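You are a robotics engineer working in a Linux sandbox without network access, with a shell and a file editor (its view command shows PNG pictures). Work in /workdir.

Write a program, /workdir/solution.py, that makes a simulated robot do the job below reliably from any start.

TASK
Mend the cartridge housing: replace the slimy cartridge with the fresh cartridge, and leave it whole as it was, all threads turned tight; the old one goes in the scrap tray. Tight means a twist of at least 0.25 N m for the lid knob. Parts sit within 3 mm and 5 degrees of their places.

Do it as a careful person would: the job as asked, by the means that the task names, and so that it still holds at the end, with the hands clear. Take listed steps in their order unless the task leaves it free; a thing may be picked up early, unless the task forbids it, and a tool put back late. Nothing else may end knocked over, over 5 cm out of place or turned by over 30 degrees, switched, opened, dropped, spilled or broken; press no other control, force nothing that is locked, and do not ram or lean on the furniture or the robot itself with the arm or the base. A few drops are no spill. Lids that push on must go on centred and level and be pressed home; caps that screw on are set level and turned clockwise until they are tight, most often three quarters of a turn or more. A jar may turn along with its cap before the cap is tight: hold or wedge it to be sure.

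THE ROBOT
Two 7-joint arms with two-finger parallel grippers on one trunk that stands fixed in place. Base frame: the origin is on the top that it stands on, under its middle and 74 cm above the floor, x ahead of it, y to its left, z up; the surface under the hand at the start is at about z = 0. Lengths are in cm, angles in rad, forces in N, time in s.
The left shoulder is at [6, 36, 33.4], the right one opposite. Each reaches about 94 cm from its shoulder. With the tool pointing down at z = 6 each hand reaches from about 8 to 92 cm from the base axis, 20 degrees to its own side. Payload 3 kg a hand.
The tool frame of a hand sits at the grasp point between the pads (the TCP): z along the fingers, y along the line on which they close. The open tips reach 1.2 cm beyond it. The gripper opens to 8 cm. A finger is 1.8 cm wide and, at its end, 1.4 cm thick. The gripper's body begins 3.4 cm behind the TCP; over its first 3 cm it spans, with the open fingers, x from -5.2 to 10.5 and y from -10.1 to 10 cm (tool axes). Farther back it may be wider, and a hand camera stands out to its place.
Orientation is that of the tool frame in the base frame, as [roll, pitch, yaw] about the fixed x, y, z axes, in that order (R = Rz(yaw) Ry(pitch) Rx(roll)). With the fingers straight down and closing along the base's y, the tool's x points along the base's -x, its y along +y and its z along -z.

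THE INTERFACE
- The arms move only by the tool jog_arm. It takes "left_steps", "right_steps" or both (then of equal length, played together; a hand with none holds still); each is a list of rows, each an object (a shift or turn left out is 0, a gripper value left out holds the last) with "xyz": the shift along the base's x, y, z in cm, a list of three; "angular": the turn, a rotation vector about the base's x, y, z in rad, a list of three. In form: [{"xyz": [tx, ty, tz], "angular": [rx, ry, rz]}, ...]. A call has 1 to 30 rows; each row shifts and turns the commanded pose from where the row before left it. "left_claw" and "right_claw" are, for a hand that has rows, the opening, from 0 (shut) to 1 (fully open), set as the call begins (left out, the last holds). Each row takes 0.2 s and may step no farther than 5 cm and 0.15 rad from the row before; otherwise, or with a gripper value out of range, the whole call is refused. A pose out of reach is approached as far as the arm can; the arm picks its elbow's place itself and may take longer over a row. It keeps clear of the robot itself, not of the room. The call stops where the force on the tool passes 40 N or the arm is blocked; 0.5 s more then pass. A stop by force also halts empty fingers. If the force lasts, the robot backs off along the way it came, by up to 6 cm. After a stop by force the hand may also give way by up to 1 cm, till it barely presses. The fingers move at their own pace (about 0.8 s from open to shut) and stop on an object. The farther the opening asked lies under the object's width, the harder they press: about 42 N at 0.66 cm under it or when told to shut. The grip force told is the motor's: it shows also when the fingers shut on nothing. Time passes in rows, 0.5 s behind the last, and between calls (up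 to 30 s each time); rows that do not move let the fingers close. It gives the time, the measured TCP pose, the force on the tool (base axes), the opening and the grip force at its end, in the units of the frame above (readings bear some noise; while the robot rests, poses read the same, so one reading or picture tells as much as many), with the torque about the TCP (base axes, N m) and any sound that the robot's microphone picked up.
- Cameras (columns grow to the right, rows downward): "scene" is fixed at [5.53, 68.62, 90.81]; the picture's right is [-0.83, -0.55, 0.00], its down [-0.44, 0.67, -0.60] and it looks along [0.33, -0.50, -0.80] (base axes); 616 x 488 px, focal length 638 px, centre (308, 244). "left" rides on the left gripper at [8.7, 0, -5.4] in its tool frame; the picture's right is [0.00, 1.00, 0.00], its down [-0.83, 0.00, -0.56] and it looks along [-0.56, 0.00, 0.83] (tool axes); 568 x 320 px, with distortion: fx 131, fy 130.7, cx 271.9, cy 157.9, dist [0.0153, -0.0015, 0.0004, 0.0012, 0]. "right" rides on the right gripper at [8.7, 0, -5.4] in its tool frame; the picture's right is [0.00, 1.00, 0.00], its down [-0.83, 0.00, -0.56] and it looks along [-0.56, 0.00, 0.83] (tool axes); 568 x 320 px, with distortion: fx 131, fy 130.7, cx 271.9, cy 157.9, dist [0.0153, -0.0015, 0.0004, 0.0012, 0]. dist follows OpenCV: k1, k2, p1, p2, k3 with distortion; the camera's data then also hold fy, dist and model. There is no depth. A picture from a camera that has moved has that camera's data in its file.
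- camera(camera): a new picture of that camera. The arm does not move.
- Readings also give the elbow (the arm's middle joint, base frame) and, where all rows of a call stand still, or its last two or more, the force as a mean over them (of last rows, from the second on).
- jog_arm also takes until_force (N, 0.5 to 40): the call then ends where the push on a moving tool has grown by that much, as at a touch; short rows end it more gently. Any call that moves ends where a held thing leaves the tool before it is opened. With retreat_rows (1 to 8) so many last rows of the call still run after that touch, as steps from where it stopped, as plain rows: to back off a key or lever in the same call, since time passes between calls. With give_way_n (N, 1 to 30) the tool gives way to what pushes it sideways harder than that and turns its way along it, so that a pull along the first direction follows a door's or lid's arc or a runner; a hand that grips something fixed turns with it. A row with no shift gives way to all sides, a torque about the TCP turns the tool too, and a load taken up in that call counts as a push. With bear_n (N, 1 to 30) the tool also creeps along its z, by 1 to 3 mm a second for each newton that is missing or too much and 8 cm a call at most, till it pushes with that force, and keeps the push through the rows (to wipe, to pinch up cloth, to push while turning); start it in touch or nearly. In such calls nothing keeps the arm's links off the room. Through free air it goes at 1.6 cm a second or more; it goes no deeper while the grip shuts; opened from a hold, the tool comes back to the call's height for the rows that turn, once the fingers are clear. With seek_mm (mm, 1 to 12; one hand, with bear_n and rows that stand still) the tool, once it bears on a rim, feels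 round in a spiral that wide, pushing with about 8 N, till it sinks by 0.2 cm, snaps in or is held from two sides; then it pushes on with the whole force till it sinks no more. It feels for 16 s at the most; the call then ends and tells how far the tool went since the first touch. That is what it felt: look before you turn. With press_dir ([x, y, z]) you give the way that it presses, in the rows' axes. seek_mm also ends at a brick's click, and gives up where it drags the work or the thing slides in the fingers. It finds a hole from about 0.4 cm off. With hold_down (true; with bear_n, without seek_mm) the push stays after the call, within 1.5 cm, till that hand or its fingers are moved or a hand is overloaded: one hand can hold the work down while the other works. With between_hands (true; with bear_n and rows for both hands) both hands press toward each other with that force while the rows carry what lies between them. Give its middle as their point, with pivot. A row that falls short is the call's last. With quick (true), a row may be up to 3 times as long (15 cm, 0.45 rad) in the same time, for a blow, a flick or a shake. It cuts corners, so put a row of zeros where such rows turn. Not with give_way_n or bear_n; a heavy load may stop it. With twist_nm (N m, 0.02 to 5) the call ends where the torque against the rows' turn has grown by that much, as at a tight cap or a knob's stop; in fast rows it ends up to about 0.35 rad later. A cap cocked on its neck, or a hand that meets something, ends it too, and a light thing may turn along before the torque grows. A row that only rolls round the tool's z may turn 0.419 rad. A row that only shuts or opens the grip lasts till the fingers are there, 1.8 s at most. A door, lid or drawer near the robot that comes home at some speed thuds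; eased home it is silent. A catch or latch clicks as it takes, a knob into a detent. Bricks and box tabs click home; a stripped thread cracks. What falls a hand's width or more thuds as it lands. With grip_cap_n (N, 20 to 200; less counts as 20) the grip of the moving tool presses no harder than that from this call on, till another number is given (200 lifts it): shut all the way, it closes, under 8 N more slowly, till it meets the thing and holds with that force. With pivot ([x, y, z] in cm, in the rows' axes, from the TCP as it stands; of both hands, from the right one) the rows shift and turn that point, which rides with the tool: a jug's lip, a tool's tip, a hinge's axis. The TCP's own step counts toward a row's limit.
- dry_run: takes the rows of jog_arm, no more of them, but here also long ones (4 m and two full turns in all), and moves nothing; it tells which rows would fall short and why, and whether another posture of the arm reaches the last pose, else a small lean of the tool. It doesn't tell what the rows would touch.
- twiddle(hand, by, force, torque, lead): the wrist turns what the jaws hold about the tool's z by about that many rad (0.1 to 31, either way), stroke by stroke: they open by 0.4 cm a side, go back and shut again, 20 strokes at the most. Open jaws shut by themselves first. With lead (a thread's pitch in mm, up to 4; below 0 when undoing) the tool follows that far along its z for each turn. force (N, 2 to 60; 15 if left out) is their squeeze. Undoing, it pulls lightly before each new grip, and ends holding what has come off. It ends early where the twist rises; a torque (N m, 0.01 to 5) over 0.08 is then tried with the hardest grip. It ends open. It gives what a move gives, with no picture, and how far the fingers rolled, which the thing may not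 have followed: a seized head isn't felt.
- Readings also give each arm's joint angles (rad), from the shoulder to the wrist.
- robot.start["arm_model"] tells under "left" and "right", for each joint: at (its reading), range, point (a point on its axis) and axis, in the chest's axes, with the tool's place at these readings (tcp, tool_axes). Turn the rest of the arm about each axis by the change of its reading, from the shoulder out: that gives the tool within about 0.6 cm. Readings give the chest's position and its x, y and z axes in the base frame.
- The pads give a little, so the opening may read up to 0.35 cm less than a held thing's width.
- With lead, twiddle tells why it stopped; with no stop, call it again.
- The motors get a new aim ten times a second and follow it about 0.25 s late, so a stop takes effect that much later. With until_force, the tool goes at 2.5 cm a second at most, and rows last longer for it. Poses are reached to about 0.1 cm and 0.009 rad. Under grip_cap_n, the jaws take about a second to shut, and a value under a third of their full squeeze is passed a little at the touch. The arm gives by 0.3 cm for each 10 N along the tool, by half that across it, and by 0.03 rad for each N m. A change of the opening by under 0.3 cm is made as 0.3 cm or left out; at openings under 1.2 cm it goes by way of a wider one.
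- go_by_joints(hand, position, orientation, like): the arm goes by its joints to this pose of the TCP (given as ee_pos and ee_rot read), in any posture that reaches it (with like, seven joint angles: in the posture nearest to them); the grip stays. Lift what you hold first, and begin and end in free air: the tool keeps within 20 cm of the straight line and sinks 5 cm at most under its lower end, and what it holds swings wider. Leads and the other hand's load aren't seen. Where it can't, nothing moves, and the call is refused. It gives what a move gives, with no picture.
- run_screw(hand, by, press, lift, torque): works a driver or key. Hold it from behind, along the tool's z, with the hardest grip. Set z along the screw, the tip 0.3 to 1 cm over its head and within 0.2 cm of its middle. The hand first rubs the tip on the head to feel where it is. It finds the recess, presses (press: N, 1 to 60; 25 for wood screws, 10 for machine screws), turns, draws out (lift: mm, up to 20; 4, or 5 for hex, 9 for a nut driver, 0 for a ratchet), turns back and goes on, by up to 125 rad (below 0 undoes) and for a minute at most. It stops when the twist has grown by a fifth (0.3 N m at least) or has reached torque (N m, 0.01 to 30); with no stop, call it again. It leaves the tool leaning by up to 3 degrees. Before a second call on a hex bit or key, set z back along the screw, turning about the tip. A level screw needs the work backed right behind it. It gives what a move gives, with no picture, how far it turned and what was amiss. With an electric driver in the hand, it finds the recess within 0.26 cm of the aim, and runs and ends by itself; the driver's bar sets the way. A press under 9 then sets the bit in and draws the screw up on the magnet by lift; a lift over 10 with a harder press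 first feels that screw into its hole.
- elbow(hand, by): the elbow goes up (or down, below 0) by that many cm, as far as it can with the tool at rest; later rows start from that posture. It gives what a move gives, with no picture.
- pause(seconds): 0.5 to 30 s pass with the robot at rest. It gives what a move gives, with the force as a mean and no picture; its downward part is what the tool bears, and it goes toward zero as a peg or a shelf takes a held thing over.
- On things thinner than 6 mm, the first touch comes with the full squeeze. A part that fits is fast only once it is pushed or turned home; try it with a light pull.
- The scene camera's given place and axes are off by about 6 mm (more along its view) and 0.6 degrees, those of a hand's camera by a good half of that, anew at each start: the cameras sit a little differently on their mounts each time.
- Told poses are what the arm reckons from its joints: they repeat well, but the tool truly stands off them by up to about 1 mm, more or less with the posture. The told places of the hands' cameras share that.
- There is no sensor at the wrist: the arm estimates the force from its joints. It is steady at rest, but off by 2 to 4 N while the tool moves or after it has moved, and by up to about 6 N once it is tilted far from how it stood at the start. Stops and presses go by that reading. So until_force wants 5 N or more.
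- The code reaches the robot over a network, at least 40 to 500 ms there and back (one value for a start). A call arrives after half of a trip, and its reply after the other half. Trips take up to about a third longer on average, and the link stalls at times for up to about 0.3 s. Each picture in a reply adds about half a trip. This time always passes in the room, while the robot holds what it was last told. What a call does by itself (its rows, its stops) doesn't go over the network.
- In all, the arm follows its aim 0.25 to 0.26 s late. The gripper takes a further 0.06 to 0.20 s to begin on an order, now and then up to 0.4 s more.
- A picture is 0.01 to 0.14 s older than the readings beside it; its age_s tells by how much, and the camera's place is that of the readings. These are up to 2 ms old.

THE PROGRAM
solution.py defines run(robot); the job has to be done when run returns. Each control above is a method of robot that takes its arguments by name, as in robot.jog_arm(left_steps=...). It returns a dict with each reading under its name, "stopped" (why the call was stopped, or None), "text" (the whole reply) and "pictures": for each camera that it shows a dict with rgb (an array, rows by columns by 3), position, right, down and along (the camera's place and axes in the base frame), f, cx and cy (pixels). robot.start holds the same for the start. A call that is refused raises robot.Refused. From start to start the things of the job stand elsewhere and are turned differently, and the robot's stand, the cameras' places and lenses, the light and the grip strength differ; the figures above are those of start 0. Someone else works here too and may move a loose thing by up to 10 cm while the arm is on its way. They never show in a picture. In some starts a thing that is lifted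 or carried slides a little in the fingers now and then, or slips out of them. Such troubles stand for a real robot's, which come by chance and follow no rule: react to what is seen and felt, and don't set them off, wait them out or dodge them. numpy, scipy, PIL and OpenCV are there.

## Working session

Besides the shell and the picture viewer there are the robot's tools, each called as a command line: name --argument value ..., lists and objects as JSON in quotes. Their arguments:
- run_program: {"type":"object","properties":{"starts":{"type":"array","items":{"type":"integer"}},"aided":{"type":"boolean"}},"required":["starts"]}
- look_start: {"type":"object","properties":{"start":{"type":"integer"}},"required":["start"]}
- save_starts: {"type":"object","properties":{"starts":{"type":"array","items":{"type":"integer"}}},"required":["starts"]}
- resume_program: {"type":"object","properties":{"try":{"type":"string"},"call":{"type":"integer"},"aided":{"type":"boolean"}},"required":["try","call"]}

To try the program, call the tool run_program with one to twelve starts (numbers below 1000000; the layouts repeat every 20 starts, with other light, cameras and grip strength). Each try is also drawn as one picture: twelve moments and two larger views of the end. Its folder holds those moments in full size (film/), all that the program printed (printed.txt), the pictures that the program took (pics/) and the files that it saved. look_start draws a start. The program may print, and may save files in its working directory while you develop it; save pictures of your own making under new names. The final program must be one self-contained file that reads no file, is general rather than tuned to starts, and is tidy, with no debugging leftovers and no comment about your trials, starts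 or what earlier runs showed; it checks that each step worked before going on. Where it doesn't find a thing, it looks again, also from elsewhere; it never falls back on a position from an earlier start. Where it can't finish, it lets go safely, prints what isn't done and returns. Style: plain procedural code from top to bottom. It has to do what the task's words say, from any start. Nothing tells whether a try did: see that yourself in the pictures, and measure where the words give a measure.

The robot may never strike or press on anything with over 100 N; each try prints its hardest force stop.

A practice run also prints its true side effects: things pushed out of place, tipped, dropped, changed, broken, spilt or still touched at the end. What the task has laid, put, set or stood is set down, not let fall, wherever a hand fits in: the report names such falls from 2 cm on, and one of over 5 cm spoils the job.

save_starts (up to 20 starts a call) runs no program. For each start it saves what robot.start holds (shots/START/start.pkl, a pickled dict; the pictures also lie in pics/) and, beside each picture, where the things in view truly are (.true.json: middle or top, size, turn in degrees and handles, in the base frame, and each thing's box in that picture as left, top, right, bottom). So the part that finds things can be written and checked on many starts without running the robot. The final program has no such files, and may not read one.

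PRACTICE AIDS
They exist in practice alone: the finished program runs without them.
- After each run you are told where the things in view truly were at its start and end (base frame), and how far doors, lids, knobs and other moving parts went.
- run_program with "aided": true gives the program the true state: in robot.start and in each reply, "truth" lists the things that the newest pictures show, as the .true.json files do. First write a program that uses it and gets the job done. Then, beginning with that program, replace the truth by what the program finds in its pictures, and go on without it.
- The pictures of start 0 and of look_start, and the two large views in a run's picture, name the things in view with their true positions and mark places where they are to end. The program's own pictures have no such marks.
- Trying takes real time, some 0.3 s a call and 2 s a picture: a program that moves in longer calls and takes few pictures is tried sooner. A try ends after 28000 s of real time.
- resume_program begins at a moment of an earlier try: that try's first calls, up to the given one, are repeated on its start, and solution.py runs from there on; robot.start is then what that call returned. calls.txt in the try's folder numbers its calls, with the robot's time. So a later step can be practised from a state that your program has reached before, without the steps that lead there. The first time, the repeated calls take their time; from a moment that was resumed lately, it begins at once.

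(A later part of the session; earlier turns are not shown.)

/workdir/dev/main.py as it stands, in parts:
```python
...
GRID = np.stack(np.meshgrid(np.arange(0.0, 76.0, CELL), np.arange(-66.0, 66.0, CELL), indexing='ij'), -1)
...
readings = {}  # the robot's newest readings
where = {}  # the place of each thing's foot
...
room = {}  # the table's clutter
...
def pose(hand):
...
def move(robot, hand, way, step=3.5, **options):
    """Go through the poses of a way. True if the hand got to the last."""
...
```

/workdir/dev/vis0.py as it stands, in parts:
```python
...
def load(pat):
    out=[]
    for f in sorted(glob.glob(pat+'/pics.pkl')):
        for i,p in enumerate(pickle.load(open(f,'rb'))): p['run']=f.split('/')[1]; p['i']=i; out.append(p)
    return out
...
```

run_program --starts '[0,1,4,5,6,8,9,10,12,14,18,19]' --aided true

```text
start 0: the program ran to its end; ended at 633 s after 189 calls; force stops 0; side effects: none; picture: runs/023_start0/film.png
truly, at the start (base frame, cm): fresh cartridge middle [24.7, -15.4, 6.3], turned 170.0 degrees; housing lid middle [35.0, 10.0, 15.6], turned -90.0 degrees; lid knob middle [35.0, 10.0, 19.9], turned -90.0 degrees; scrap top [37.7, 37.7, 0.4], turned -98.0 degrees; leaflet middle [60.5, 34.2, 13.3], turned -85.0 degrees; scrap tray middle [37.7, 37.7, 1.5], turned -98.0 degrees; housing tank middle [35.0, 10.0, 9.9], turned -90.0 degrees
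truly, at the end (base frame, cm): housing lid middle [34.9, 10.0, 15.6], turned -90.0 degrees; lid knob middle [34.9, 10.0, 19.9], turned 147.0 degrees; slimy cartridge middle [37.8, 37.7, 6.7], turned -165.0 degrees; scrap top [37.7, 37.7, 0.4], turned -98.0 degrees
Done: the fresh cartridge is in, the knob is tight and the old cartridge is in the tray.
end t633

start 1: the program ran to its end; ended at 442 s after 157 calls; force stops 0; side effects: none; picture: runs/023_start1/film.png
truly, at the start (base frame, cm): fresh cartridge middle [42.3, -32.7, 6.3], turned -35.0 degrees; housing lid middle [35.0, 0.0, 15.6], turned -90.0 degrees; lid knob middle [35.0, 0.0, 19.9], turned -90.0 degrees; scrap top [30.9, 29.1, 0.4], turned -72.0 degrees; leaflet middle [59.2, 17.7, 13.3], turned -84.0 degrees; scrap tray middle [30.9, 29.1, 1.5], turned -72.0 degrees
truly, at the end (base frame, cm): fresh cartridge middle [35.0, -0.1, 8.3], turned -34.0 degrees; housing lid middle [55.1, -17.9, 2.9], turned -90.0 degrees; lid knob middle [27.0, -17.2, 1.4], turned -45.0 degrees; slimy cartridge middle [30.9, 29.1, 6.7], turned -90.0 degrees; scrap top [30.9, 29.1, 0.4], turned -72.0 degrees
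t428 set_down fresh cartridge failed, holds True, at [35.3, -0.19, 15.11], 0.2 from the housing
t429 set_down fresh cartridge failed, holds True, at [35.31, -0.18, 15.16], 0.2 from the housing
t430 set_down fresh cartridge failed, holds True, at [35.31, -0.17, 15.2], 0.2 from the housing
t432 set_down fresh cartridge failed, holds True, at [35.32, -0.17, 15.25], 0.2 from the housing
Stopped: the fresh cartridge cannot be set down. Not done: put the fresh cartridge in, put the lid on, turn the knob tight.
end t442

start 4: the program ran to its end; ended at 630 s after 189 calls; force stops 0; side effects: none; picture: runs/023_start4/film.png
truly, at the start (base frame, cm): fresh cartridge middle [13.4, -12.9, 6.3], turned 24.0 degrees; housing lid middle [30.0, 5.0, 15.6], turned -90.0 degrees; lid knob middle [30.0, 5.0, 19.9], turned -90.0 degrees; scrap top [29.7, 32.2, 0.4], turned -66.0 degrees; leaflet middle [53.7, 21.5, 13.3], turned -96.0 degrees; scrap tray middle [29.7, 32.2, 1.5], turned -66.0 degrees; housing tank middle [30.0, 5.0, 9.9], turned -90.0 degrees
truly, at the end (base frame, cm): fresh cartridge middle [29.9, 5.0, 8.3], turned 55.0 degrees; housing lid middle [30.0, 4.9, 15.6], turned -89.0 degrees; lid knob middle [30.0, 5.0, 19.9], turned 122.0 degrees; slimy cartridge middle [29.8, 32.0, 6.7], turned -105.0 degrees; scrap top [29.7, 32.2, 0.4], turned -66.0 degrees
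Done: the fresh cartridge is in, the knob is tight and the old cartridge is in the tray.
end t630

start 5: the program ran to its end; ended at 620 s after 190 calls; force stops 1, the hardest at 40 N; side effects: none; picture: runs/023_start5/film.png
truly, at the start (base frame, cm): fresh cartridge middle [34.5, -32.9, 6.3], turned -110.0 degrees; housing lid middle [25.0, -10.0, 15.6], turned -90.0 degrees; lid knob middle [25.0, -10.0, 19.9], turned -90.0 degrees; scrap top [25.0, 19.9, 0.4], turned -92.0 degrees; leaflet middle [52.4, 25.3, 13.3], turned -101.0 degrees
truly, at the end (base frame, cm): housing lid middle [24.9, -10.0, 15.6], turned -90.0 degrees; lid knob middle [24.9, -10.1, 19.9], turned -139.0 degrees; slimy cartridge middle [25.1, 19.8, 6.7], turned -120.0 degrees; scrap top [25.0, 19.9, 0.4], turned -92.0 degrees
Done: the fresh cartridge is in, the knob is tight and the old cartridge is in the tray.
end t620

start 6: the program ran to its end; ended at 613 s after 190 calls; force stops 0; side effects: none; picture: runs/023_start6/film.png
truly, at the start (base frame, cm): fresh cartridge middle [17.5, -16.7, 6.3], turned -44.0 degrees; housing lid middle [25.0, 5.0, 15.6], turned -90.0 degrees; lid knob middle [25.0, 5.0, 19.9], turned -90.0 degrees; scrap top [34.0, 32.1, 0.4], turned -103.0 degrees; leaflet middle [56.5, 34.3, 13.3], turned -88.0 degrees; scrap tray middle [34.0, 32.1, 1.5], turned -103.0 degrees
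truly, at the end (base frame, cm): housing lid middle [25.0, 4.9, 15.6], turned -89.0 degrees; lid knob middle [25.0, 4.9, 19.9], turned -50.0 degrees; slimy cartridge middle [34.3, 32.1, 6.7], turned -135.0 degrees; scrap top [34.0, 32.1, 0.4], turned -103.0 degrees
Done: the fresh cartridge is in, the knob is tight and the old cartridge is in the tray.
end t613

start 8: the program ran to its end; ended at 694 s after 208 calls; force stops 0; side effects: none; picture: runs/023_start8/film.png
truly, at the start (base frame, cm): fresh cartridge middle [17.7, -20.6, 6.3], turned -121.0 degrees; housing lid middle [30.0, 5.0, 15.6], turned -90.0 degrees; lid knob middle [30.0, 5.0, 19.9], turned -90.0 degrees; scrap top [26.0, 32.4, 0.4], turned -92.0 degrees; leaflet middle [49.8, 42.6, 13.3], turned -94.0 degrees; housing tank middle [30.0, 5.0, 9.9], turned -90.0 degrees
truly, at the end (base frame, cm): housing lid middle [29.9, 5.0, 15.6], turned -89.0 degrees; lid knob middle [30.0, 5.0, 19.9], turned 136.0 degrees; slimy cartridge middle [26.1, 32.4, 6.7], turned -120.0 degrees; scrap top [26.0, 32.4, 0.4], turned -92.0 degrees
t364 set_down fresh cartridge failed, holds False, at [17.6, -20.54, 27.34], 28.4 from the housing
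Done: the fresh cartridge is in, the knob is tight and the old cartridge is in the tray.
end t694

start 9: the program ran to its end; ended at 611 s after 186 calls; force stops 0; side effects: none; picture: runs/023_start9/film.png
truly, at the start (base frame, cm): fresh cartridge middle [24.5, -37.9, 6.3], turned 1.0 degrees; housing lid middle [25.0, -10.0, 15.6], turned -90.0 degrees; lid knob middle [25.0, -10.0, 19.9], turned -90.0 degrees; scrap top [20.0, 11.5, 0.4], turned -95.0 degrees
truly, at the end (base frame, cm): housing lid middle [25.0, -10.0, 15.6], turned -90.0 degrees; lid knob middle [24.9, -10.0, 19.9], turned 161.0 degrees; slimy cartridge middle [20.1, 11.6, 6.7], turned -90.0 degrees; scrap top [20.0, 11.5, 0.4], turned -95.0 degrees
Done: the fresh cartridge is in, the knob is tight and the old cartridge is in the tray.
end t610

start 10: the program ran to its end; ended at 631 s after 249 calls; force stops 0; side effects: none; picture: runs/023_start10/film.png
truly, at the start (base frame, cm): fresh cartridge middle [38.6, -23.7, 6.3], turned 85.0 degrees; housing lid middle [25.0, -5.0, 15.6], turned -90.0 degrees; lid knob middle [25.0, -5.0, 19.9], turned -90.0 degrees; scrap top [24.7, 22.2, 0.4], turned -112.0 degrees; leaflet middle [47.9, 34.0, 13.3], turned -89.0 degrees
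truly, at the end (base frame, cm): housing lid middle [24.9, -5.0, 15.6], turned -89.0 degrees; lid knob middle [24.9, -5.0, 19.9], turned -149.0 degrees; slimy cartridge middle [24.9, 22.1, 6.7], turned -120.0 degrees; scrap top [24.7, 22.2, 0.4], turned -112.0 degrees
t178 set_down knob failed, holds True, at [25.02, -5.14, 21.33], 0.2 from the housing
t178 set_down knob failed, holds True, at [25.02, -5.14, 21.33], 0.2 from the housing
t237 set_down lid failed, holds True, at [24.99, -4.92, 17.61], 0.1 from the housing
Done: the fresh cartridge is in, the knob is tight and the old cartridge is in the tray.
end t631

start 12: the program ran to its end; ended at 719 s after 246 calls; force stops 0; side effects: none; picture: runs/023_start12/film.png
truly, at the start (base frame, cm): fresh cartridge middle [12.7, -21.2, 6.3], turned -110.0 degrees; housing lid middle [30.0, -5.0, 15.6], turned -90.0 degrees; lid knob middle [30.0, -5.0, 19.9], turned -90.0 degrees; scrap top [26.7, 21.2, 0.4], turned -116.0 degrees; leaflet middle [59.1, 18.6, 13.3], turned -90.0 degrees
truly, at the end (base frame, cm): fresh cartridge middle [30.0, -5.1, 8.3], turned -102.0 degrees; housing lid middle [29.9, -5.1, 15.6], turned -89.0 degrees; lid knob middle [30.0, -5.0, 19.9], turned 151.0 degrees; slimy cartridge middle [26.9, 21.2, 6.7], turned -90.0 degrees; scrap top [26.7, 21.1, 0.4], turned -116.0 degrees
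t185 set_down knob failed, holds True, at [30.04, -4.97, 21.29], 0.1 from the housing
t245 set_down lid failed, holds True, at [30.12, -5.05, 17.63], 0.0 from the housing
Done: the fresh cartridge is in, the knob is tight and the old cartridge is in the tray.
end t718

start 14: the program ran to its end; ended at 595 s after 186 calls; force stops 0; side effects: none; picture: runs/023_start14/film.png
truly, at the start (base frame, cm): fresh cartridge middle [19.3, -27.0, 6.3], turned -59.0 degrees; housing lid middle [30.0, -5.0, 15.6], turned -90.0 degrees; lid knob middle [30.0, -5.0, 19.9], turned -90.0 degrees; scrap top [26.7, 19.6, 0.4], turned -110.0 degrees; leaflet middle [60.3, 19.3, 13.3], turned -83.0 degrees
truly, at the end (base frame, cm): fresh cartridge middle [29.9, -5.1, 8.3], turned -61.0 degrees; housing lid middle [29.9, -5.0, 15.6], turned -92.0 degrees; lid knob middle [30.0, -5.1, 19.9], turned 134.0 degrees; slimy cartridge middle [26.8, 19.6, 6.7], turned -90.0 degrees; scrap top [26.7, 19.5, 0.4], turned -110.0 degrees
Done: the fresh cartridge is in, the knob is tight and the old cartridge is in the tray.
end t595

start 18: the program ran to its end; ended at 649 s after 188 calls; force stops 0; side effects: none; picture: runs/023_start18/film.png
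truly, at the start (base frame, cm): fresh cartridge middle [24.0, -28.5, 6.3], turned -33.0 degrees; housing lid middle [25.0, -5.0, 15.6], turned -90.0 degrees; lid knob middle [25.0, -5.0, 19.9], turned -90.0 degrees; scrap top [29.2, 21.5, 0.4], turned -85.0 degrees; leaflet middle [54.1, 24.1, 13.3], turned -79.0 degrees
truly, at the end (base frame, cm): housing lid middle [25.1, -5.1, 15.6], turned -90.0 degrees; lid knob middle [25.0, -5.0, 19.9], turned -161.0 degrees; slimy cartridge middle [29.4, 21.5, 6.7], turned -105.0 degrees; scrap top [29.2, 21.5, 0.4], turned -85.0 degrees
Done: the fresh cartridge is in, the knob is tight and the old cartridge is in the tray.
end t649

start 19: the program ran to its end; ended at 652 s after 228 calls; force stops 0; side effects: none; picture: runs/023_start19/film.png
truly, at the start (base frame, cm): fresh cartridge middle [37.0, -20.5, 6.3], turned 164.0 degrees; housing lid middle [25.0, 0.0, 15.6], turned -90.0 degrees; lid knob middle [25.0, 0.0, 19.9], turned -90.0 degrees; scrap top [23.0, 27.3, 0.4], turned -73.0 degrees; leaflet middle [50.8, 20.3, 13.3], turned -103.0 degrees
truly, at the end (base frame, cm): housing lid middle [25.0, -0.1, 15.6], turned -90.0 degrees; lid knob middle [25.0, -0.1, 19.9], turned -113.0 degrees; slimy cartridge middle [23.0, 27.2, 6.7], turned -90.0 degrees; scrap top [23.0, 27.3, 0.4], turned -73.0 degrees
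t182 set_down knob failed, holds True, at [24.96, -0.0, 21.33], 0.1 from the housing
t182 set_down knob failed, holds True, at [24.96, -0.0, 21.33], 0.1 from the housing
Done: the fresh cartridge is in, the knob is tight and the old cartridge is in the tray.
end t652
```

```bash
cd /workdir; awk '$1>=385 && $1<=445' runs/023_start1/log.txt | cut -c1-330; echo; awk '$1>=176 && $1<=182' runs/023_start10/log.txt | cut -c1-200 | awk 'NR<12 || !/unreach/'
```

```text
 386.7    best_way  right  None -0.00 -> (([27.92, -62.02, 45.03],-0.00,-0.00),([37.87, 0.79, 26.22],0.26,0.71),([37.87, 0.79, 26.22],0.26,0.71)) 
 392.2    snap 23 right [35.24, 0.54, 36.48] 0.26
 392.2    best_guess (pic) tank 25.00 -> (1.00,[35.25, 0.0, 0.0]) 
 392.2    measure pic tank [35.25, 0.0, 0.0] -> ([35.1, -0.17, -0.04],-0.32) 
 392.2   find -> True where [35.1, -0.17, 0.0] err [0.1, -0.17, 0.0] tilt 0
 392.2   > find  fresh cartridge None
 392.2    best_way  right  None 0.26 -> (([37.74, 0.88, 26.23],0.26,0.72),([45.18, -31.72, 22.7],0.26,0.71),([45.18, -31.72, 19.72],0.26,0.71)) 
 398.5    feel_down  right ([45.18, -31.72, 19.72],0.26,0.71) -> True at ([45.17, -31.7, 19.69],0.26,0.72) gap 8.01 F [-3.4, -0.8, 0.2]  
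 398.5    snap 24 right [42.66, -32.03, 29.97] 0.26
 398.5    best_guess (pic) fresh cartridge 25.00 -> (1.00,[42.25, -33.0, 0.0]) 
 398.5    measure pic fresh cartridge [42.25, -33.0, 0.0] -> ([42.37, -32.85, -0.09],-0.17) 
 398.5   find -> True where [42.37, -32.85, 0.0] err [0.07, -0.15, 0.0] tilt 0
 398.5   > shift  right fresh cartridge [35.1, -0.17, 2.0]
 398.5    > pick  right fresh cartridge [0.0, 0.0, 1.0]
 398.5     > surround  right fresh cartridge [0.0, 0.0, 1.0]
 398.5      best_way  right  fresh cartridge 0.26 -> (([45.17, -31.7, 19.69],0.26,0.72),([42.85, -32.72, 17.0],0.26,0.71),([42.85, -32.72, 12.15],0.26,0.71),([42.85, -32.72, 34.15],0.26,0.71)) 
 403.8      feel_down  right ([42.85, -32.72, 12.15],0.26,0.71) -> True at ([42.85, -32.71, 12.09],0.26,0.71) gap 7.2 F [-1.3, -1.4, 0.6]  
 405.1     surround -> True at ([42.47, -32.88, 12.09],0.26,0.71) gap 7.2 F [-1.3, -0.5, 0.7]  
 406.9    pick -> True at ([42.47, -32.87, 12.1],0.26,0.71) gap 4.14 F [-1.1, 0.0, 0.6]  
 406.9    > set_down  right fresh cartridge [35.1, -0.17, 2.0] -0.71
 406.9     best_way  right  fresh cartridge 0.26 -> (([42.47, -32.87, 33.65],0.26,0.71),([35.2, -0.14, 33.65],0.26,0.71),([35.2, -0.14, 14.15],0.26,0.71)) 
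 420.4      feel_down  right ([35.2, -0.14, 16.15],0.26,0.71) -> True at ([35.1, -0.14, 16.17],0.26,0.71) gap 4.14 F [-1.4, -0.9, -0.7]  
 424.1       move  right (([35.2, -0.14, 13.15],0.26,0.71)) 0.25 -> False at ([35.16, -0.08, 15.27],0.26,0.71) gap 4.17 F [-1.8, 1.2, -1.2]  
 426.9       move  right (([35.2, -0.14, 13.15],0.26,0.71)) 0.25 -> False at ([35.16, -0.08, 15.27],0.26,0.71) gap 4.17 F [-1.9, 1.1, -1.2]  
 426.9      feel_down  right ([35.2, -0.14, 13.15],0.26,0.71) 0.25 -> False at ([35.16, -0.08, 15.27],0.26,0.71) gap 4.17 F [-1.9, 1.1, -1.2]  
 426.9     lower  right ([35.2, -0.14, 14.15],0.26,0.71) -> 1.12 at ([35.16, -0.08, 15.27],0.26,0.71) gap 4.17 F [-1.9, 1.1, -1.2]  
 428.1    set_down -> False at ([35.3, -0.19, 15.11],0.25,0.72) gap 4.2 F [-1.3, 2.0, -0.9] stopped in row 1 (right hand): the arm was blocked; the commanded pose is now the measured one 
 428.1    free_spot right fresh cartridge -> [38.75, -24.0, 0.0] 
 428.1    > set_down  right fresh cartridge [38.75, -24.0, 0.0] -0.71
 428.1     best_way  right  fresh cartridge 0.25 -> (([35.3, -0.19, 33.65],0.25,0.72),([38.85, -23.97, 33.65],0.25,0.71),([38.85, -23.97, 12.15],0.25,0.71)) 
 429.4     move  right (([35.3, -0.19, 33.65],0.25,0.72),([38.85, -23.97, 33.65],0.25,0.71)) 3.00 -> False at ([35.31, -0.18, 15.16],0.26,0.72) gap 4.2 F [-2.3, 2.1, 0.3] stopped in row 2 (right hand): the arm was blocked; the commanded pose is now the measured one 
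 429.4    set_down -> False at ([35.31, -0.18, 15.16],0.26,0.72) gap 4.2 F [-2.3, 2.1, 0.3] stopped in row 2 (right hand): the arm was blocked; the commanded pose is now the measured one 
 429.4    free_spot right fresh cartridge -> [31.0, -37.5, 0.0] 
 429.4    > set_down  right fresh cartridge [31.0, -37.5, 0.0] -0.71
 429.4     best_way  right  fresh cartridge 0.26 -> (([35.31, -0.18, 33.65],0.26,0.72),([31.1, -37.47, 33.65],0.26,0.71),([31.1, -37.47, 12.15],0.26,0.71)) 
 430.4     move  right (([35.31, -0.18, 33.65],0.26,0.72),([31.1, -37.47, 33.65],0.26,0.71)) 3.00 -> False at ([35.31, -0.17, 15.2],0.25,0.72) gap 4.2 F [-2.0, 1.5, -0.2] stopped in row 2 (right hand): the arm was blocked; the commanded pose is now the measured one 
 430.4    set_down -> False at ([35.31, -0.17, 15.2],0.25,0.72) gap 4.2 F [-2.0, 1.5, -0.2] stopped in row 2 (right hand): the arm was blocked; the commanded pose is now the measured one 
 430.4    free_spot right fresh cartridge -> [48.0, -36.5, 0.0] 
 430.4    > set_down  right fresh cartridge [48.0, -36.5, 0.0] -0.71
 430.4     best_way  right  fresh cartridge 0.25 -> (([35.31, -0.17, 33.65],0.25,0.72),([48.1, -36.47, 33.65],0.25,0.71),([48.1, -36.47, 12.15],0.25,0.71)) 
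 431.5     move  right (([35.31, -0.17, 33.65],0.25,0.72),([48.1, -36.47, 33.65],0.25,0.71)) 3.00 -> False at ([35.32, -0.17, 15.25],0.25,0.72) gap 4.2 F [-1.7, 1.1, -0.8] stopped in row 2 (right hand): the arm was blocked (upper arm on the robot's body); the commanded pose is now  
 431.5    set_down -> False at ([35.32, -0.17, 15.25],0.25,0.72) gap 4.2 F [-1.7, 1.1, -0.8] stopped in row 2 (right hand): the arm was blocked (upper arm on the robot's body); the commanded pose is now  
 432.5  move  right (([35.32, -0.17, 1.0],0.25,0.72)) 1.00 -> False at ([35.34, -0.2, 15.12],0.25,0.72) gap 4.17 F [-1.9, 1.1, -0.6] stopped in row 1 (right hand): the arm was blocked; the commanded pose is now the measured one 
 432.5 feel_down  right ([35.32, -0.17, 1.0],0.25,0.72) -> False at ([35.34, -0.2, 15.12],0.25,0.72) gap 4.17 F [-1.9, 1.1, -0.6] stopped in row 1 (right hand): the arm was blocked; the commanded pose is now the measured one 

 176.4    turn_knob  right -1 -> it has come off its thread and is still held at ([25.03, -5.11, 21.25],5.12,0.00) gap 4.38 F [-1.7, 0.2, -1.5] it has come off its thread and is still held 
 177.8   pick -> True at ([25.02, -5.14, 21.33],5.12,0.00) gap 4.36 F [-1.8, 0.4, -2.1]  
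 177.8   > set_down  right knob [25.75, -20.5, 0.0] -0.00
 177.8     unreachable ([25.75, -20.5, 2.0],1.72,0.00)
 177.8     unreachable ([25.75, -20.5, 2.0],1.98,0.00)
 177.8     unreachable ([25.75, -20.5, 2.0],1.46,0.00)
 177.8     unreachable ([25.75, -20.5, 2.0],1.20,0.00)
 177.8     unreachable ([25.75, -20.5, 2.0],2.24,0.00)
 177.8     unreachable ([25.75, -20.5, 2.0],0.94,0.00)
 177.8     unreachable ([25.75, -20.5, 2.0],-0.11,0.00)
 177.8     unreachable ([25.75, -20.5, 2.0],-0.64,0.00)
 177.8    best_way  right  knob 5.12 -> None 
 177.8   set_down -> False at ([25.02, -5.14, 21.33],5.12,0.00) gap 4.36 F [-1.8, 0.4, -2.1]  
 177.8   free_spot right knob -> [31.0, -35.0, 0.0] 
 177.8   > set_down  right knob [31.0, -35.0, 0.0] -0.00
 177.8    best_way  right  knob 5.12 -> None 
 177.8   set_down -> False at ([25.02, -5.14, 21.33],5.12,0.00) gap 4.36 F [-1.8, 0.4, -2.1]  
 177.8   free_spot right knob -> [46.25, -12.75, 0.0] 
 177.8   > set_down  right knob [46.25, -12.75, 0.0] -0.00
 177.8    best_way  right  knob 5.12 -> (([25.02, -5.14, 23.5],5.12,0.00),([46.25, -12.75, 23.5],3.55,0.00),([46.25, -12.75, 2.0],3.55,0.00)) 
```

```bash
cd /workdir && grep -n -i "force" runs/023_start5/log.txt | grep -v "changed by" | cut -c1-300 | head; grep -c unreachable runs/023_*/log.txt; grep -h "turn_knob" runs/023_*/log.txt | cut -c1-220
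```

```text
212: 397.1       move  right (([24.97, -10.01, 16.6],1.05,-0.01)) 0.25 -> False at ([24.99, -9.96, 17.65],1.05,-0.01) gap 4.38 F [1.1, -0.9, -0.1] stopped in row 11 (right hand): the force on the tool passed its limit at 40 N (the readings are from after th 
runs/023_start0/log.txt:0
runs/023_start1/log.txt:5
runs/023_start10/log.txt:59
runs/023_start12/log.txt:40
runs/023_start14/log.txt:0
runs/023_start18/log.txt:0
runs/023_start19/log.txt:40
runs/023_start4/log.txt:0
runs/023_start5/log.txt:0
runs/023_start6/log.txt:0
runs/023_start8/log.txt:0
runs/023_start9/log.txt:0
 175.5    turn_knob  right -1 -> it has come off its thread and is still held at ([34.98, 10.0, 21.26],4.96,0.00) gap 4.38 F [0.0, 2.0, 0.7] it has come off its thread and is still held 
 608.2   turn_knob  right 1 -> the twist at the wrist rose to the torque asked for at ([34.99, 10.05, 20.59],1.56,-0.01) gap 6.7 F [-0.5, 2.0, 0.6] the twist at the wrist rose to the torque asked for 
 190.1    turn_knob  right -1 -> it has come off its thread and is still held at ([34.99, -0.01, 21.32],3.39,0.00) gap 4.38 F [-1.6, 0.7, -0.1] it has come off its thread and is still held 
 176.4    turn_knob  right -1 -> it has come off its thread and is still held at ([25.03, -5.11, 21.25],5.12,0.00) gap 4.38 F [-1.7, 0.2, -1.5] it has come off its thread and is still held 
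 607.8   turn_knob  right 1 -> the twist at the wrist rose to the torque asked for at ([24.96, -5.02, 20.59],1.65,-0.01) gap 6.7 F [1.0, 1.1, 0.7] the twist at the wrist rose to the torque asked for 
 183.4    turn_knob  right -1 -> it has come off its thread and is still held at ([30.04, -4.97, 21.3],4.27,-0.00) gap 4.38 F [2.0, 0.3, -1.4] it has come off its thread and is still held 
 693.4   turn_knob  right 1 -> the twist at the wrist rose to the torque asked for at ([30.0, -4.96, 20.53],1.64,-0.00) gap 6.7 F [2.0, 0.7, 0.2] the twist at the wrist rose to the torque asked for 
 171.2    turn_knob  right -1 -> it has come off its thread and is still held at ([29.98, -5.03, 21.3],4.24,0.01) gap 4.39 F [-0.1, 1.0, -0.2] it has come off its thread and is still held 
 572.5   turn_knob  right 1 -> the twist at the wrist rose to the torque asked for at ([29.98, -5.0, 20.52],1.35,0.00) gap 6.7 F [0.0, 1.1, -0.6] the twist at the wrist rose to the torque asked for 
 185.5    turn_knob  right -1 -> it has come off its thread and is still held at ([24.99, -5.02, 21.35],5.12,0.00) gap 4.39 F [1.0, 1.1, 0.3] it has come off its thread and is still held 
 625.1   turn_knob  right 1 -> the twist at the wrist rose to the torque asked for at ([25.02, -4.92, 20.61],1.45,-0.00) gap 6.69 F [0.9, -1.1, 0.1] the twist at the wrist rose to the torque asked for 
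 181.0    turn_knob  right -1 -> it has come off its thread and is still held at ([24.96, -0.0, 21.34],4.42,-0.00) gap 4.4 F [2.5, -1.9, -0.7] it has come off its thread and is still held 
 628.5   turn_knob  right 1 -> the twist at the wrist rose to the torque asked for at ([24.98, 0.02, 20.62],1.17,0.00) gap 6.63 F [2.7, -1.1, -0.8] the twist at the wrist rose to the torque asked for 
 173.0    turn_knob  right -1 -> it has come off its thread and is still held at ([30.02, 5.0, 21.3],4.27,-0.00) gap 4.38 F [0.4, 0.1, -1.5] it has come off its thread and is still held 
 605.2   turn_knob  right 1 -> the twist at the wrist rose to the torque asked for at ([30.06, 4.96, 20.51],1.16,0.00) gap 6.7 F [0.0, -0.3, -0.2] the twist at the wrist rose to the torque asked for 
 177.3    turn_knob  right -1 -> it has come off its thread and is still held at ([25.02, -10.02, 21.33],4.94,0.00) gap 4.4 F [2.2, 0.4, -2.6] it has come off its thread and is still held 
 595.5   turn_knob  right 1 -> the twist at the wrist rose to the torque asked for at ([25.0, -10.03, 20.62],1.83,0.01) gap 6.7 F [-1.1, -1.3, -0.4] the twist at the wrist rose to the torque asked for 
 179.2    turn_knob  right -1 -> it has come off its thread and is still held at ([24.99, 5.0, 21.38],4.42,-0.00) gap 4.38 F [-0.9, -1.0, 0.4] it has come off its thread and is still held 
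 589.2   turn_knob  right 1 -> the twist at the wrist rose to the torque asked for at ([25.04, 5.0, 20.7],1.28,0.01) gap 6.7 F [-0.4, -0.5, -0.1] the twist at the wrist rose to the torque asked for 
 177.8    turn_knob  right -1 -> it has come off its thread and is still held at ([30.02, 5.03, 21.26],4.25,0.01) gap 4.39 F [0.6, 0.3, -0.6] it has come off its thread and is still held 
 668.6   turn_knob  right 1 -> the twist at the wrist rose to the torque asked for at ([30.0, 5.07, 20.55],1.38,0.00) gap 6.7 F [1.0, 1.5, 0.3] the twist at the wrist rose to the torque asked for 
 177.1    turn_knob  right -1 -> it has come off its thread and is still held at ([25.05, -9.98, 21.31],4.96,-0.00) gap 4.38 F [1.4, -1.2, -0.7] it has come off its thread and is still held 
 587.3   turn_knob  right 1 -> the twist at the wrist rose to the torque asked for at ([24.96, -10.0, 20.5],1.82,0.00) gap 6.68 F [1.1, 0.2, -1.8] the twist at the wrist rose to the torque asked for 
```

```bash
cd /workdir && tail -25 runs/023_start1/calls.txt | cut -c1-260; ls runs/023_start1/film; cat runs/023_start1/log.txt | grep -E "unreach" | head; tail -12 runs/023_start1/log.txt | cut -c1-260
```

```text
133 392.7 s dry_run
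134 396.2 s jog_arm
135 398.5 s jog_arm
136 398.6 s camera
137 398.9 s dry_run
138 400.8 s jog_arm
139 403.8 s jog_arm
140 405.1 s jog_arm
141 406.9 s jog_arm
142 407.1 s dry_run
143 412.4 s jog_arm
144 420.4 s jog_arm
145 424.1 s jog_arm
146 426.9 s jog_arm
147 428.1 s jog_arm
148 428.4 s dry_run
149 429.4 s jog_arm
150 429.6 s dry_run
151 430.4 s jog_arm
152 430.7 s dry_run
153 431.5 s jog_arm
154 432.5 s jog_arm
155 434.4 s jog_arm
156 436.1 s jog_arm
157 441.8 s jog_arm
00_0s.png
01_14s.png
02_26s.png
03_75s.png
04_156s.png
05_207s.png
06_237s.png
07_270s.png
08_305s.png
09_361s.png
10_401s.png
11_442s.png
 214.7    unreachable ([24.07, -16.47, 10.02],2.88,0.71)
 225.7    unreachable ([32.44, 1.44, 26.22],2.62,0.71)
 225.7    unreachable ([32.92, 2.07, 26.22],2.36,0.71)
 225.7    unreachable ([32.14, 0.71, 26.22],2.88,0.71)
 225.7    unreachable ([33.55, 2.55, 26.22],2.09,0.71)
 429.4    free_spot right fresh cartridge -> [31.0, -37.5, 0.0] 
 429.4    > set_down  right fresh cartridge [31.0, -37.5, 0.0] -0.71
 429.4     best_way  right  fresh cartridge 0.26 -> (([35.31, -0.18, 33.65],0.26,0.72),([31.1, -37.47, 33.65],0.26,0.71),([31.1, -37.47, 12.15],0.26,0.71)) 
 430.4     move  right (([35.31, -0.18, 33.65],0.26,0.72),([31.1, -37.47, 33.65],0.26,0.71)) 3.00 -> False at ([35.31, -0.17, 15.2],0.25,0.72) gap 4.2 F [-2.0, 1.5, -0.2] stopped in row 2 (right hand): the arm was blocked; the commanded pose is now the measure
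 430.4    set_down -> False at ([35.31, -0.17, 15.2],0.25,0.72) gap 4.2 F [-2.0, 1.5, -0.2] stopped in row 2 (right hand): the arm was blocked; the commanded pose is now the measured one 
 430.4    free_spot right fresh cartridge -> [48.0, -36.5, 0.0] 
 430.4    > set_down  right fresh cartridge [48.0, -36.5, 0.0] -0.71
 430.4     best_way  right  fresh cartridge 0.25 -> (([35.31, -0.17, 33.65],0.25,0.72),([48.1, -36.47, 33.65],0.25,0.71),([48.1, -36.47, 12.15],0.25,0.71)) 
 431.5     move  right (([35.31, -0.17, 33.65],0.25,0.72),([48.1, -36.47, 33.65],0.25,0.71)) 3.00 -> False at ([35.32, -0.17, 15.25],0.25,0.72) gap 4.2 F [-1.7, 1.1, -0.8] stopped in row 2 (right hand): the arm was blocked (upper arm on the robot's body); the 
 431.5    set_down -> False at ([35.32, -0.17, 15.25],0.25,0.72) gap 4.2 F [-1.7, 1.1, -0.8] stopped in row 2 (right hand): the arm was blocked (upper arm on the robot's body); the commanded pose is now  
 432.5  move  right (([35.32, -0.17, 1.0],0.25,0.72)) 1.00 -> False at ([35.34, -0.2, 15.12],0.25,0.72) gap 4.17 F [-1.9, 1.1, -0.6] stopped in row 1 (right hand): the arm was blocked; the commanded pose is now the measured one 
 432.5 feel_down  right ([35.32, -0.17, 1.0],0.25,0.72) -> False at ([35.34, -0.2, 15.12],0.25,0.72) gap 4.17 F [-1.9, 1.1, -0.6] stopped in row 1 (right hand): the arm was blocked; the commanded pose is now the measured one 
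```

View /workdir/runs/023_start1/film.png

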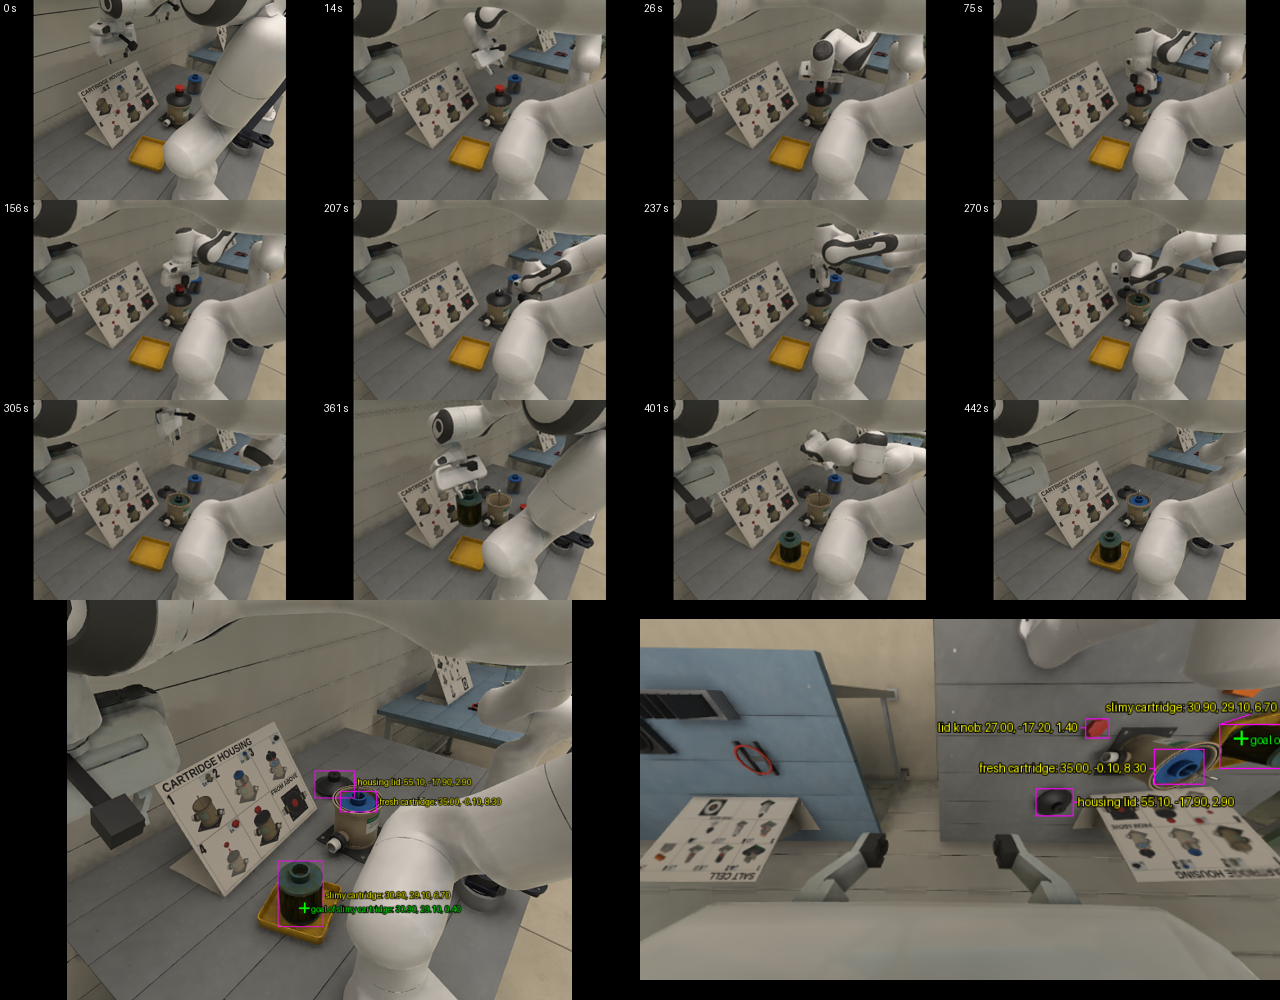

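```bash
cd /workdir && awk '$1>=190 && $1<=310' runs/023_start1/log.txt | grep -E "best_way|unreach|snap|> " | cut -c1-220; awk '$2>=200 && $2<=310' runs/023_start1/calls.txt | tr '\n' ';'; python - <<'EOF'
import pickle,numpy as np
d=pickle.load(open('shots/0/start.pkl','rb'))
m=d['arm_model']['right']
print(m if not isinstance(m,dict) else {k:v for k,v in m.items()})
EOF
```

```text
 190.1    turn_knob  right -1 -> it has come off its thread and is still held at ([34.99, -0.01, 21.32],3.39,0.00) gap 4.38 F [-1.6, 0.7, -0.1] it has come off its thread and is still held 
 191.6   pick -> True at ([34.99, -0.01, 21.3],3.39,0.00) gap 4.35 F [-1.8, 0.6, -0.2]  
 191.6   > set_down  right knob [27.0, -17.25, 0.0] -0.00
 191.6    best_way  right  knob 3.39 -> (([34.99, -0.01, 23.5],3.39,0.00),([27.0, -17.25, 23.5],1.30,0.00),([27.0, -17.25, 2.0],1.30,0.00)) 
 206.9     feel_down  right ([27.0, -17.25, 4.0],1.30,0.00) -> True at ([26.98, -17.26, 4.0],1.29,-0.00) gap 4.35 F [-1.4, 0.4, -0.2]  
 210.0      move  right (([27.0, -17.25, 1.0],1.30,0.00)) 0.25 -> False at ([26.95, -17.22, 1.77],1.29,-0.00) gap 4.35 F [-2.0, -0.1, 0.1] stopped in row 12 (right hand): the force on the tool changed by as much as was a
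 211.2      move  right (([27.0, -17.25, 1.0],1.30,0.00)) 0.25 -> False at ([26.96, -17.23, 1.77],1.29,0.00) gap 4.35 F [-1.1, -0.3, 0.0] stopped in row 3 (right hand): the force on the tool changed by as much as was ask
 211.2     feel_down  right ([27.0, -17.25, 1.0],1.30,0.00) 0.25 -> False at ([26.96, -17.23, 1.77],1.29,0.00) gap 4.35 F [-1.1, -0.3, 0.0] stopped in row 3 (right hand): the force on the tool changed by as much as was a
 211.2    lower  right ([27.0, -17.25, 2.0],1.30,0.00) -> -0.23 at ([26.96, -17.23, 1.77],1.29,0.00) gap 4.35 F [-1.1, -0.3, 0.0] stopped in row 3 (right hand): the force on the tool changed by as much as was asked; the 
 211.2   set_down -> True at ([26.96, -17.23, 1.77],1.29,0.00) gap 4.35 F [-1.1, -0.3, 0.0] stopped in row 3 (right hand): the force on the tool changed by as much as was asked; the commanded pose now l 
 214.7  shift -> True 
 214.7  > find  knob None
 214.7    unreachable ([24.07, -16.47, 10.02],2.88,0.71)
 214.7   best_way  right  None 1.30 -> (([26.94, -17.24, 21.5],1.30,0.00),([24.38, -15.74, 21.5],2.62,0.71),([24.38, -15.74, 10.02],2.62,0.71)) 
 225.7   feel_down  right ([24.38, -15.74, 10.02],2.62,0.71) -> True at ([24.32, -15.71, 9.93],2.62,0.72) gap 7.95 F [0.2, 1.0, -0.6]  
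 225.7   snap 6 right [26.42, -17.41, 20.18] 2.62
 225.7   best_guess (pic) knob 25.00 -> (1.00,[27.0, -17.25, 0.0]) 
 225.7   measure pic knob [27.0, -17.25, 0.0] -> ([27.03, -17.29, -0.09],-0.27) 
 225.7  find -> True where [27.03, -17.29, 0.0] err [0.03, -0.09, 0.0] tilt 0
 225.7 set_aside -> None 
 225.7 > set_aside  lid
 225.7  > find  lid None
 225.7    unreachable ([32.44, 1.44, 26.22],2.62,0.71)
 225.7    unreachable ([32.92, 2.07, 26.22],2.36,0.71)
 225.7    unreachable ([32.14, 0.71, 26.22],2.88,0.71)
 225.7    unreachable ([33.55, 2.55, 26.22],2.09,0.71)
 225.7   best_way  right  None 2.62 -> (([24.32, -15.71, 22.7],2.62,0.72),([32.04, -0.07, 26.22],3.14,0.71),([32.04, -0.07, 26.22],3.14,0.71)) 
 230.2   snap 7 right [34.75, -0.59, 36.54] 3.14
 230.2   best_guess (pic) lid 25.00 -> (1.00,[34.75, 0.0, 12.7]) 
 230.2   measure pic lid [34.75, 0.0, 12.7] -> ([35.06, -0.09, 12.71],0.06) 
 230.2  find -> True where [35.06, -0.09, 12.7] err [0.06, -0.09, 0.0] tilt 0
 230.2  free_spot right lid -> [55.0, -17.75, 0.0] 
 230.2  > shift  right lid [55.0, -17.75, 0.0]
 230.2   > pick  right lid [0.0, 0.0, 1.0]
 230.2    > surround  right lid [0.0, 0.0, 1.0]
 230.2     best_way  right  lid 0.89 -> (([32.1, -0.04, 26.31],3.14,0.72),([35.06, -0.09, 22.7],0.79,0.00),([35.06, -0.09, 17.6],0.79,0.00),([35.06, -0.09, 39.6],0.79,0.00)) 
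 239.7     feel_down  right ([35.06, -0.09, 17.6],0.79,0.00) -> True at ([35.08, -0.08, 17.63],0.79,0.00) gap 7.17 F [-0.8, 0.9, 0.6]  
 241.0    surround -> True at ([35.07, -0.08, 17.63],0.79,-0.01) gap 7.17 F [-1.6, 0.2, 1.3]  
 242.9   pick -> True at ([35.06, -0.06, 17.64],0.79,-0.01) gap 4.23 F [-1.7, -0.2, 1.6]  
 242.9   > set_down  right lid [55.0, -17.75, 0.0] 0.01
 242.9    best_way  right  lid 0.79 -> (([35.06, -0.06, 26.4],0.79,-0.01),([55.0, -17.75, 26.4],0.79,-0.01),([55.0, -17.75, 4.9],0.79,-0.01)) 
 255.6     feel_down  right ([55.0, -17.75, 6.9],0.79,-0.01) -> True at ([55.0, -17.81, 6.94],0.79,-0.01) gap 4.23 F [-0.2, 0.6, 0.2]  
 258.6      move  right (([55.0, -17.75, 3.9],0.79,-0.01)) 0.25 -> False at ([55.08, -17.76, 4.92],0.78,-0.01) gap 4.23 F [-0.2, -0.5, -0.2] stopped in row 12 (right hand): the force on the tool changed by as much as was
 259.9      move  right (([55.0, -17.75, 3.9],0.79,-0.01)) 0.25 -> False at ([55.04, -17.78, 4.92],0.78,-0.01) gap 4.23 F [-0.2, -0.3, 0.1] stopped in row 3 (right hand): the force on the tool changed by as much as was a
 259.9     feel_down  right ([55.0, -17.75, 3.9],0.79,-0.01) 0.25 -> False at ([55.04, -17.78, 4.92],0.78,-0.01) gap 4.23 F [-0.2, -0.3, 0.1] stopped in row 3 (right hand): the force on the tool changed by as much as was
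 259.9    lower  right ([55.0, -17.75, 4.9],0.79,-0.01) -> 0.02 at ([55.04, -17.78, 4.92],0.78,-0.01) gap 4.23 F [-0.2, -0.3, 0.1] stopped in row 3 (right hand): the force on the tool changed by as much as was asked; the
 259.9   set_down -> True at ([55.04, -17.78, 4.92],0.78,-0.01) gap 4.23 F [-0.2, -0.3, 0.1] stopped in row 3 (right hand): the force on the tool changed by as much as was asked; the commanded pose now l 
 263.4  shift -> True 
 263.4  > find  lid None
 263.4   best_way  right  None 0.78 -> (([55.03, -17.88, 17.0],0.78,-0.01),([53.49, -15.13, 17.0],2.09,0.71),([53.49, -15.13, 13.02],2.09,0.71)) 
 270.4    move  right (([53.49, -15.13, 13.02],2.09,0.71)) 1.00 -> False at ([53.62, -15.25, 14.45],2.10,0.71) gap 8.01 F [-0.7, 1.3, 0.6] stopped in row 5 (right hand): the arm was blocked; the commanded pose is now the
 271.5    move  right (([53.49, -15.13, 13.02],2.09,0.71)) 1.00 -> False at ([53.74, -15.28, 14.34],2.09,0.71) gap 8.01 F [-1.1, 0.9, 0.6] stopped in row 2 (right hand): the arm was blocked; the commanded pose is now the
 271.5   feel_down  right ([53.49, -15.13, 13.02],2.09,0.71) -> False at ([53.74, -15.28, 14.34],2.09,0.71) gap 8.01 F [-1.1, 0.9, 0.6] stopped in row 2 (right hand): the arm was blocked; the commanded pose is now the me
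 271.5   snap 8 right [54.63, -17.97, 24.56] 2.09
 271.5   best_guess (pic) lid 25.00 -> (0.05,[44.0, -33.0, 0.0]) 
 271.5   best_way  right  None 0.00 -> (([53.74, -15.28, 17.0],2.09,0.71),([48.32, -24.0, 45.94],0.00,0.35),([48.32, -24.0, 45.94],0.00,0.35)) 
 277.4   snap 9 right [42.33, -23.74, 54.59] -0.00
 277.4   best_way  right  None 0.00 -> (([48.36, -24.11, 45.96],-0.00,0.35),([46.32, 8.0, 45.94],0.00,0.35),([46.32, 8.0, 45.94],0.00,0.35)) 
 281.2   snap 10 right [40.32, 8.32, 54.6] -0.00
 281.2   best_guess (pic,pic) lid 200.00 -> (1.00,[55.25, -17.75, 0.0]) 
 281.2   best_way  right  None -0.00 -> (([46.33, 7.99, 45.94],-0.00,0.35),([53.74, -15.13, 30.0],2.09,0.71),([53.74, -15.13, 13.02],2.09,0.71)) 
 294.1    move  right (([53.74, -15.13, 13.02],2.09,0.71)) 1.00 -> False at ([53.76, -15.17, 14.99],2.09,0.71) gap 8.01 F [0.0, 1.3, 1.2] stopped in row 16 (right hand): the arm was blocked; the commanded pose is now the
 295.2    move  right (([53.74, -15.13, 13.02],2.09,0.71)) 1.00 -> False at ([53.87, -15.11, 14.95],2.09,0.71) gap 8.01 F [-0.3, 1.3, 1.1] stopped in row 1 (right hand): the arm was blocked (forearm on something outside)
 295.2   feel_down  right ([53.74, -15.13, 13.02],2.09,0.71) -> False at ([53.87, -15.11, 14.95],2.09,0.71) gap 8.01 F [-0.3, 1.3, 1.1] stopped in row 1 (right hand): the arm was blocked (forearm on something outside); t
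 295.2   snap 11 right [54.75, -17.82, 25.16] 2.09
 295.2   best_guess (pic) lid 25.00 -> (0.24,[55.0, -17.75, 0.0]) 
 295.2   best_way  right  None 0.00 -> (([53.87, -15.11, 17.0],2.09,0.71),([38.32, -34.0, 45.94],0.00,0.35),([38.32, -34.0, 45.94],0.00,0.35)) 
 301.1   snap 12 right [32.18, -33.64, 54.58] 0.00
 301.1   best_way  right  None 0.00 -> (([38.19, -33.92, 45.95],0.00,0.35),([36.11, 5.64, 45.94],0.26,0.35),([36.11, 5.64, 45.94],0.26,0.35)) 
 305.4   snap 13 right [30.23, 4.48, 54.59] 0.26
 305.4   best_guess (pic,pic) lid 200.00 -> (0.90,[54.25, -18.25, 0.0]) 
 305.4   best_way  right  None 0.26 -> (([36.13, 5.66, 45.93],0.26,0.35),([52.74, -15.63, 25.5],2.09,0.71),([52.74, -15.63, 13.02],2.09,0.71)) 
36 206.9 s jog_arm;37 210.0 s jog_arm;38 211.2 s jog_arm;39 213.0 s jog_arm;40 214.7 s jog_arm;41 214.9 s dry_run;42 215.0 s dry_run;43 220.1 s jog_arm;44 225.7 s jog_arm;45 225.9 s camera;46 226.2 s dry_run;47 226.4 s dry_run;48 226.5 s dry_run;49 226.7 s dry_run;50 226.9 s dry_run;51 230.2 s jog_arm;52 230.3 s camera;53 230.6 s dry_run;54 236.7 s jog_arm;55 239.7 s jog_arm;56 241.0 s jog_arm;57 242.9 s jog_arm;58 243.1 s dry_run;59 246.7 s jog_arm;60 255.6 s jog_arm;61 258.6 s jog_arm;62 259.9 s jog_arm;63 261.8 s jog_arm;64 263.4 s jog_arm;65 263.6 s dry_run;66 268.3 s jog_arm;67 270.4 s jog_arm;68 271.5 s jog_arm;69 271.6 s camera;70 271.9 s dry_run;71 277.4 s jog_arm;72 277.5 s camera;73 277.7 s dry_run;74 281.2 s jog_arm;75 281.4 s camera;76 281.7 s dry_run;77 287.2 s jog_arm;78 294.1 s jog_arm;79 295.2 s jog_arm;80 295.3 s camera;81 295.6 s dry_run;82 301.1 s jog_arm;83 301.3 s camera;84 301.5 s dry_run;85 305.4 s jog_arm;86 305.6 s camera;87 305.9 s dry_run;{'at': [0.52918, 0.20089, 0.07505, 1.61129, -0.01536, 1.32889, 0.6065], 'range': [[-2.86234, 2.86234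], [-1.72788, 1.72788], [-2.86234, 2.86234], [0.10472, 3.03687], [-2.86234, 2.86234], [-0.57596, 3.12414], [-3.64774, 2.07694]], 'point': [[6.0, -36.0, 0.0], [6.0, -36.0, 0.0], [11.44, -32.82, 30.97], [18.09, -28.21, 29.33], [50.42, -5.94, 28.18], [50.42, -5.94, 28.18], [57.66, -0.92, 17.49]], 'axis': [[0.0, 0.0, 1.0], [-0.5049, 0.8632, 0.0], [0.1722, 0.1007, 0.9799], [-0.5669, 0.8237, 0.015], [0.7979, 0.5535, -0.2385], [-0.57, 0.8217, 0.0], [0.0009, 0.0007, -1.0]], 'slides': [False, False, False, False, False, False, False], 'tcp': [57.67, -0.91, 7.49], 'tool_axes': [[-1.0, 0.0, -0.0009], [0.0, 1.0, 0.0007], [0.0009, 0.0007, -1.0]]}
```

```bash
cd /workdir && cat > /tmp/x.py <<'EOF'

def run(robot):
    readings.update(robot.start)
    where['tank']=np.array([35.,0,0]); room['clutter']=np.zeros(GRID.shape[:2])
    h='right'
    def show(t):
        print(t,'%.1f'%readings['time'],np.round(pose(h)[0],1),np.round(pose(h)[1:],2),np.round(readings[h+'_joint angles'],2),readings[h+'_elbow'],(readings['stopped'] or '')[:150])
    show('start')
    for k in range(2):
        try:
            r=robot.elbow(hand=h,by=30); readings.update(r); show('elbow')
            if k==0: print(r['text'][-400:])
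        except robot.Refused as e: print('refused',e)
    p=np.array([35.,0,32])
    for yaw,lean in ((2.1,.715),(0.8,.715),(-0.5,.715),(0.8,0),(2.4,.715),(0.8,0)):
        move(robot,h,[(p,yaw,lean)]); show('move')
        try: readings.update(robot.elbow(hand=h,by=30)); show('  elbow')
        except robot.Refused as e: print('refused',e)
EOF
cat dev/main.py /tmp/x.py > solution.py
```

```text
(no output)
```

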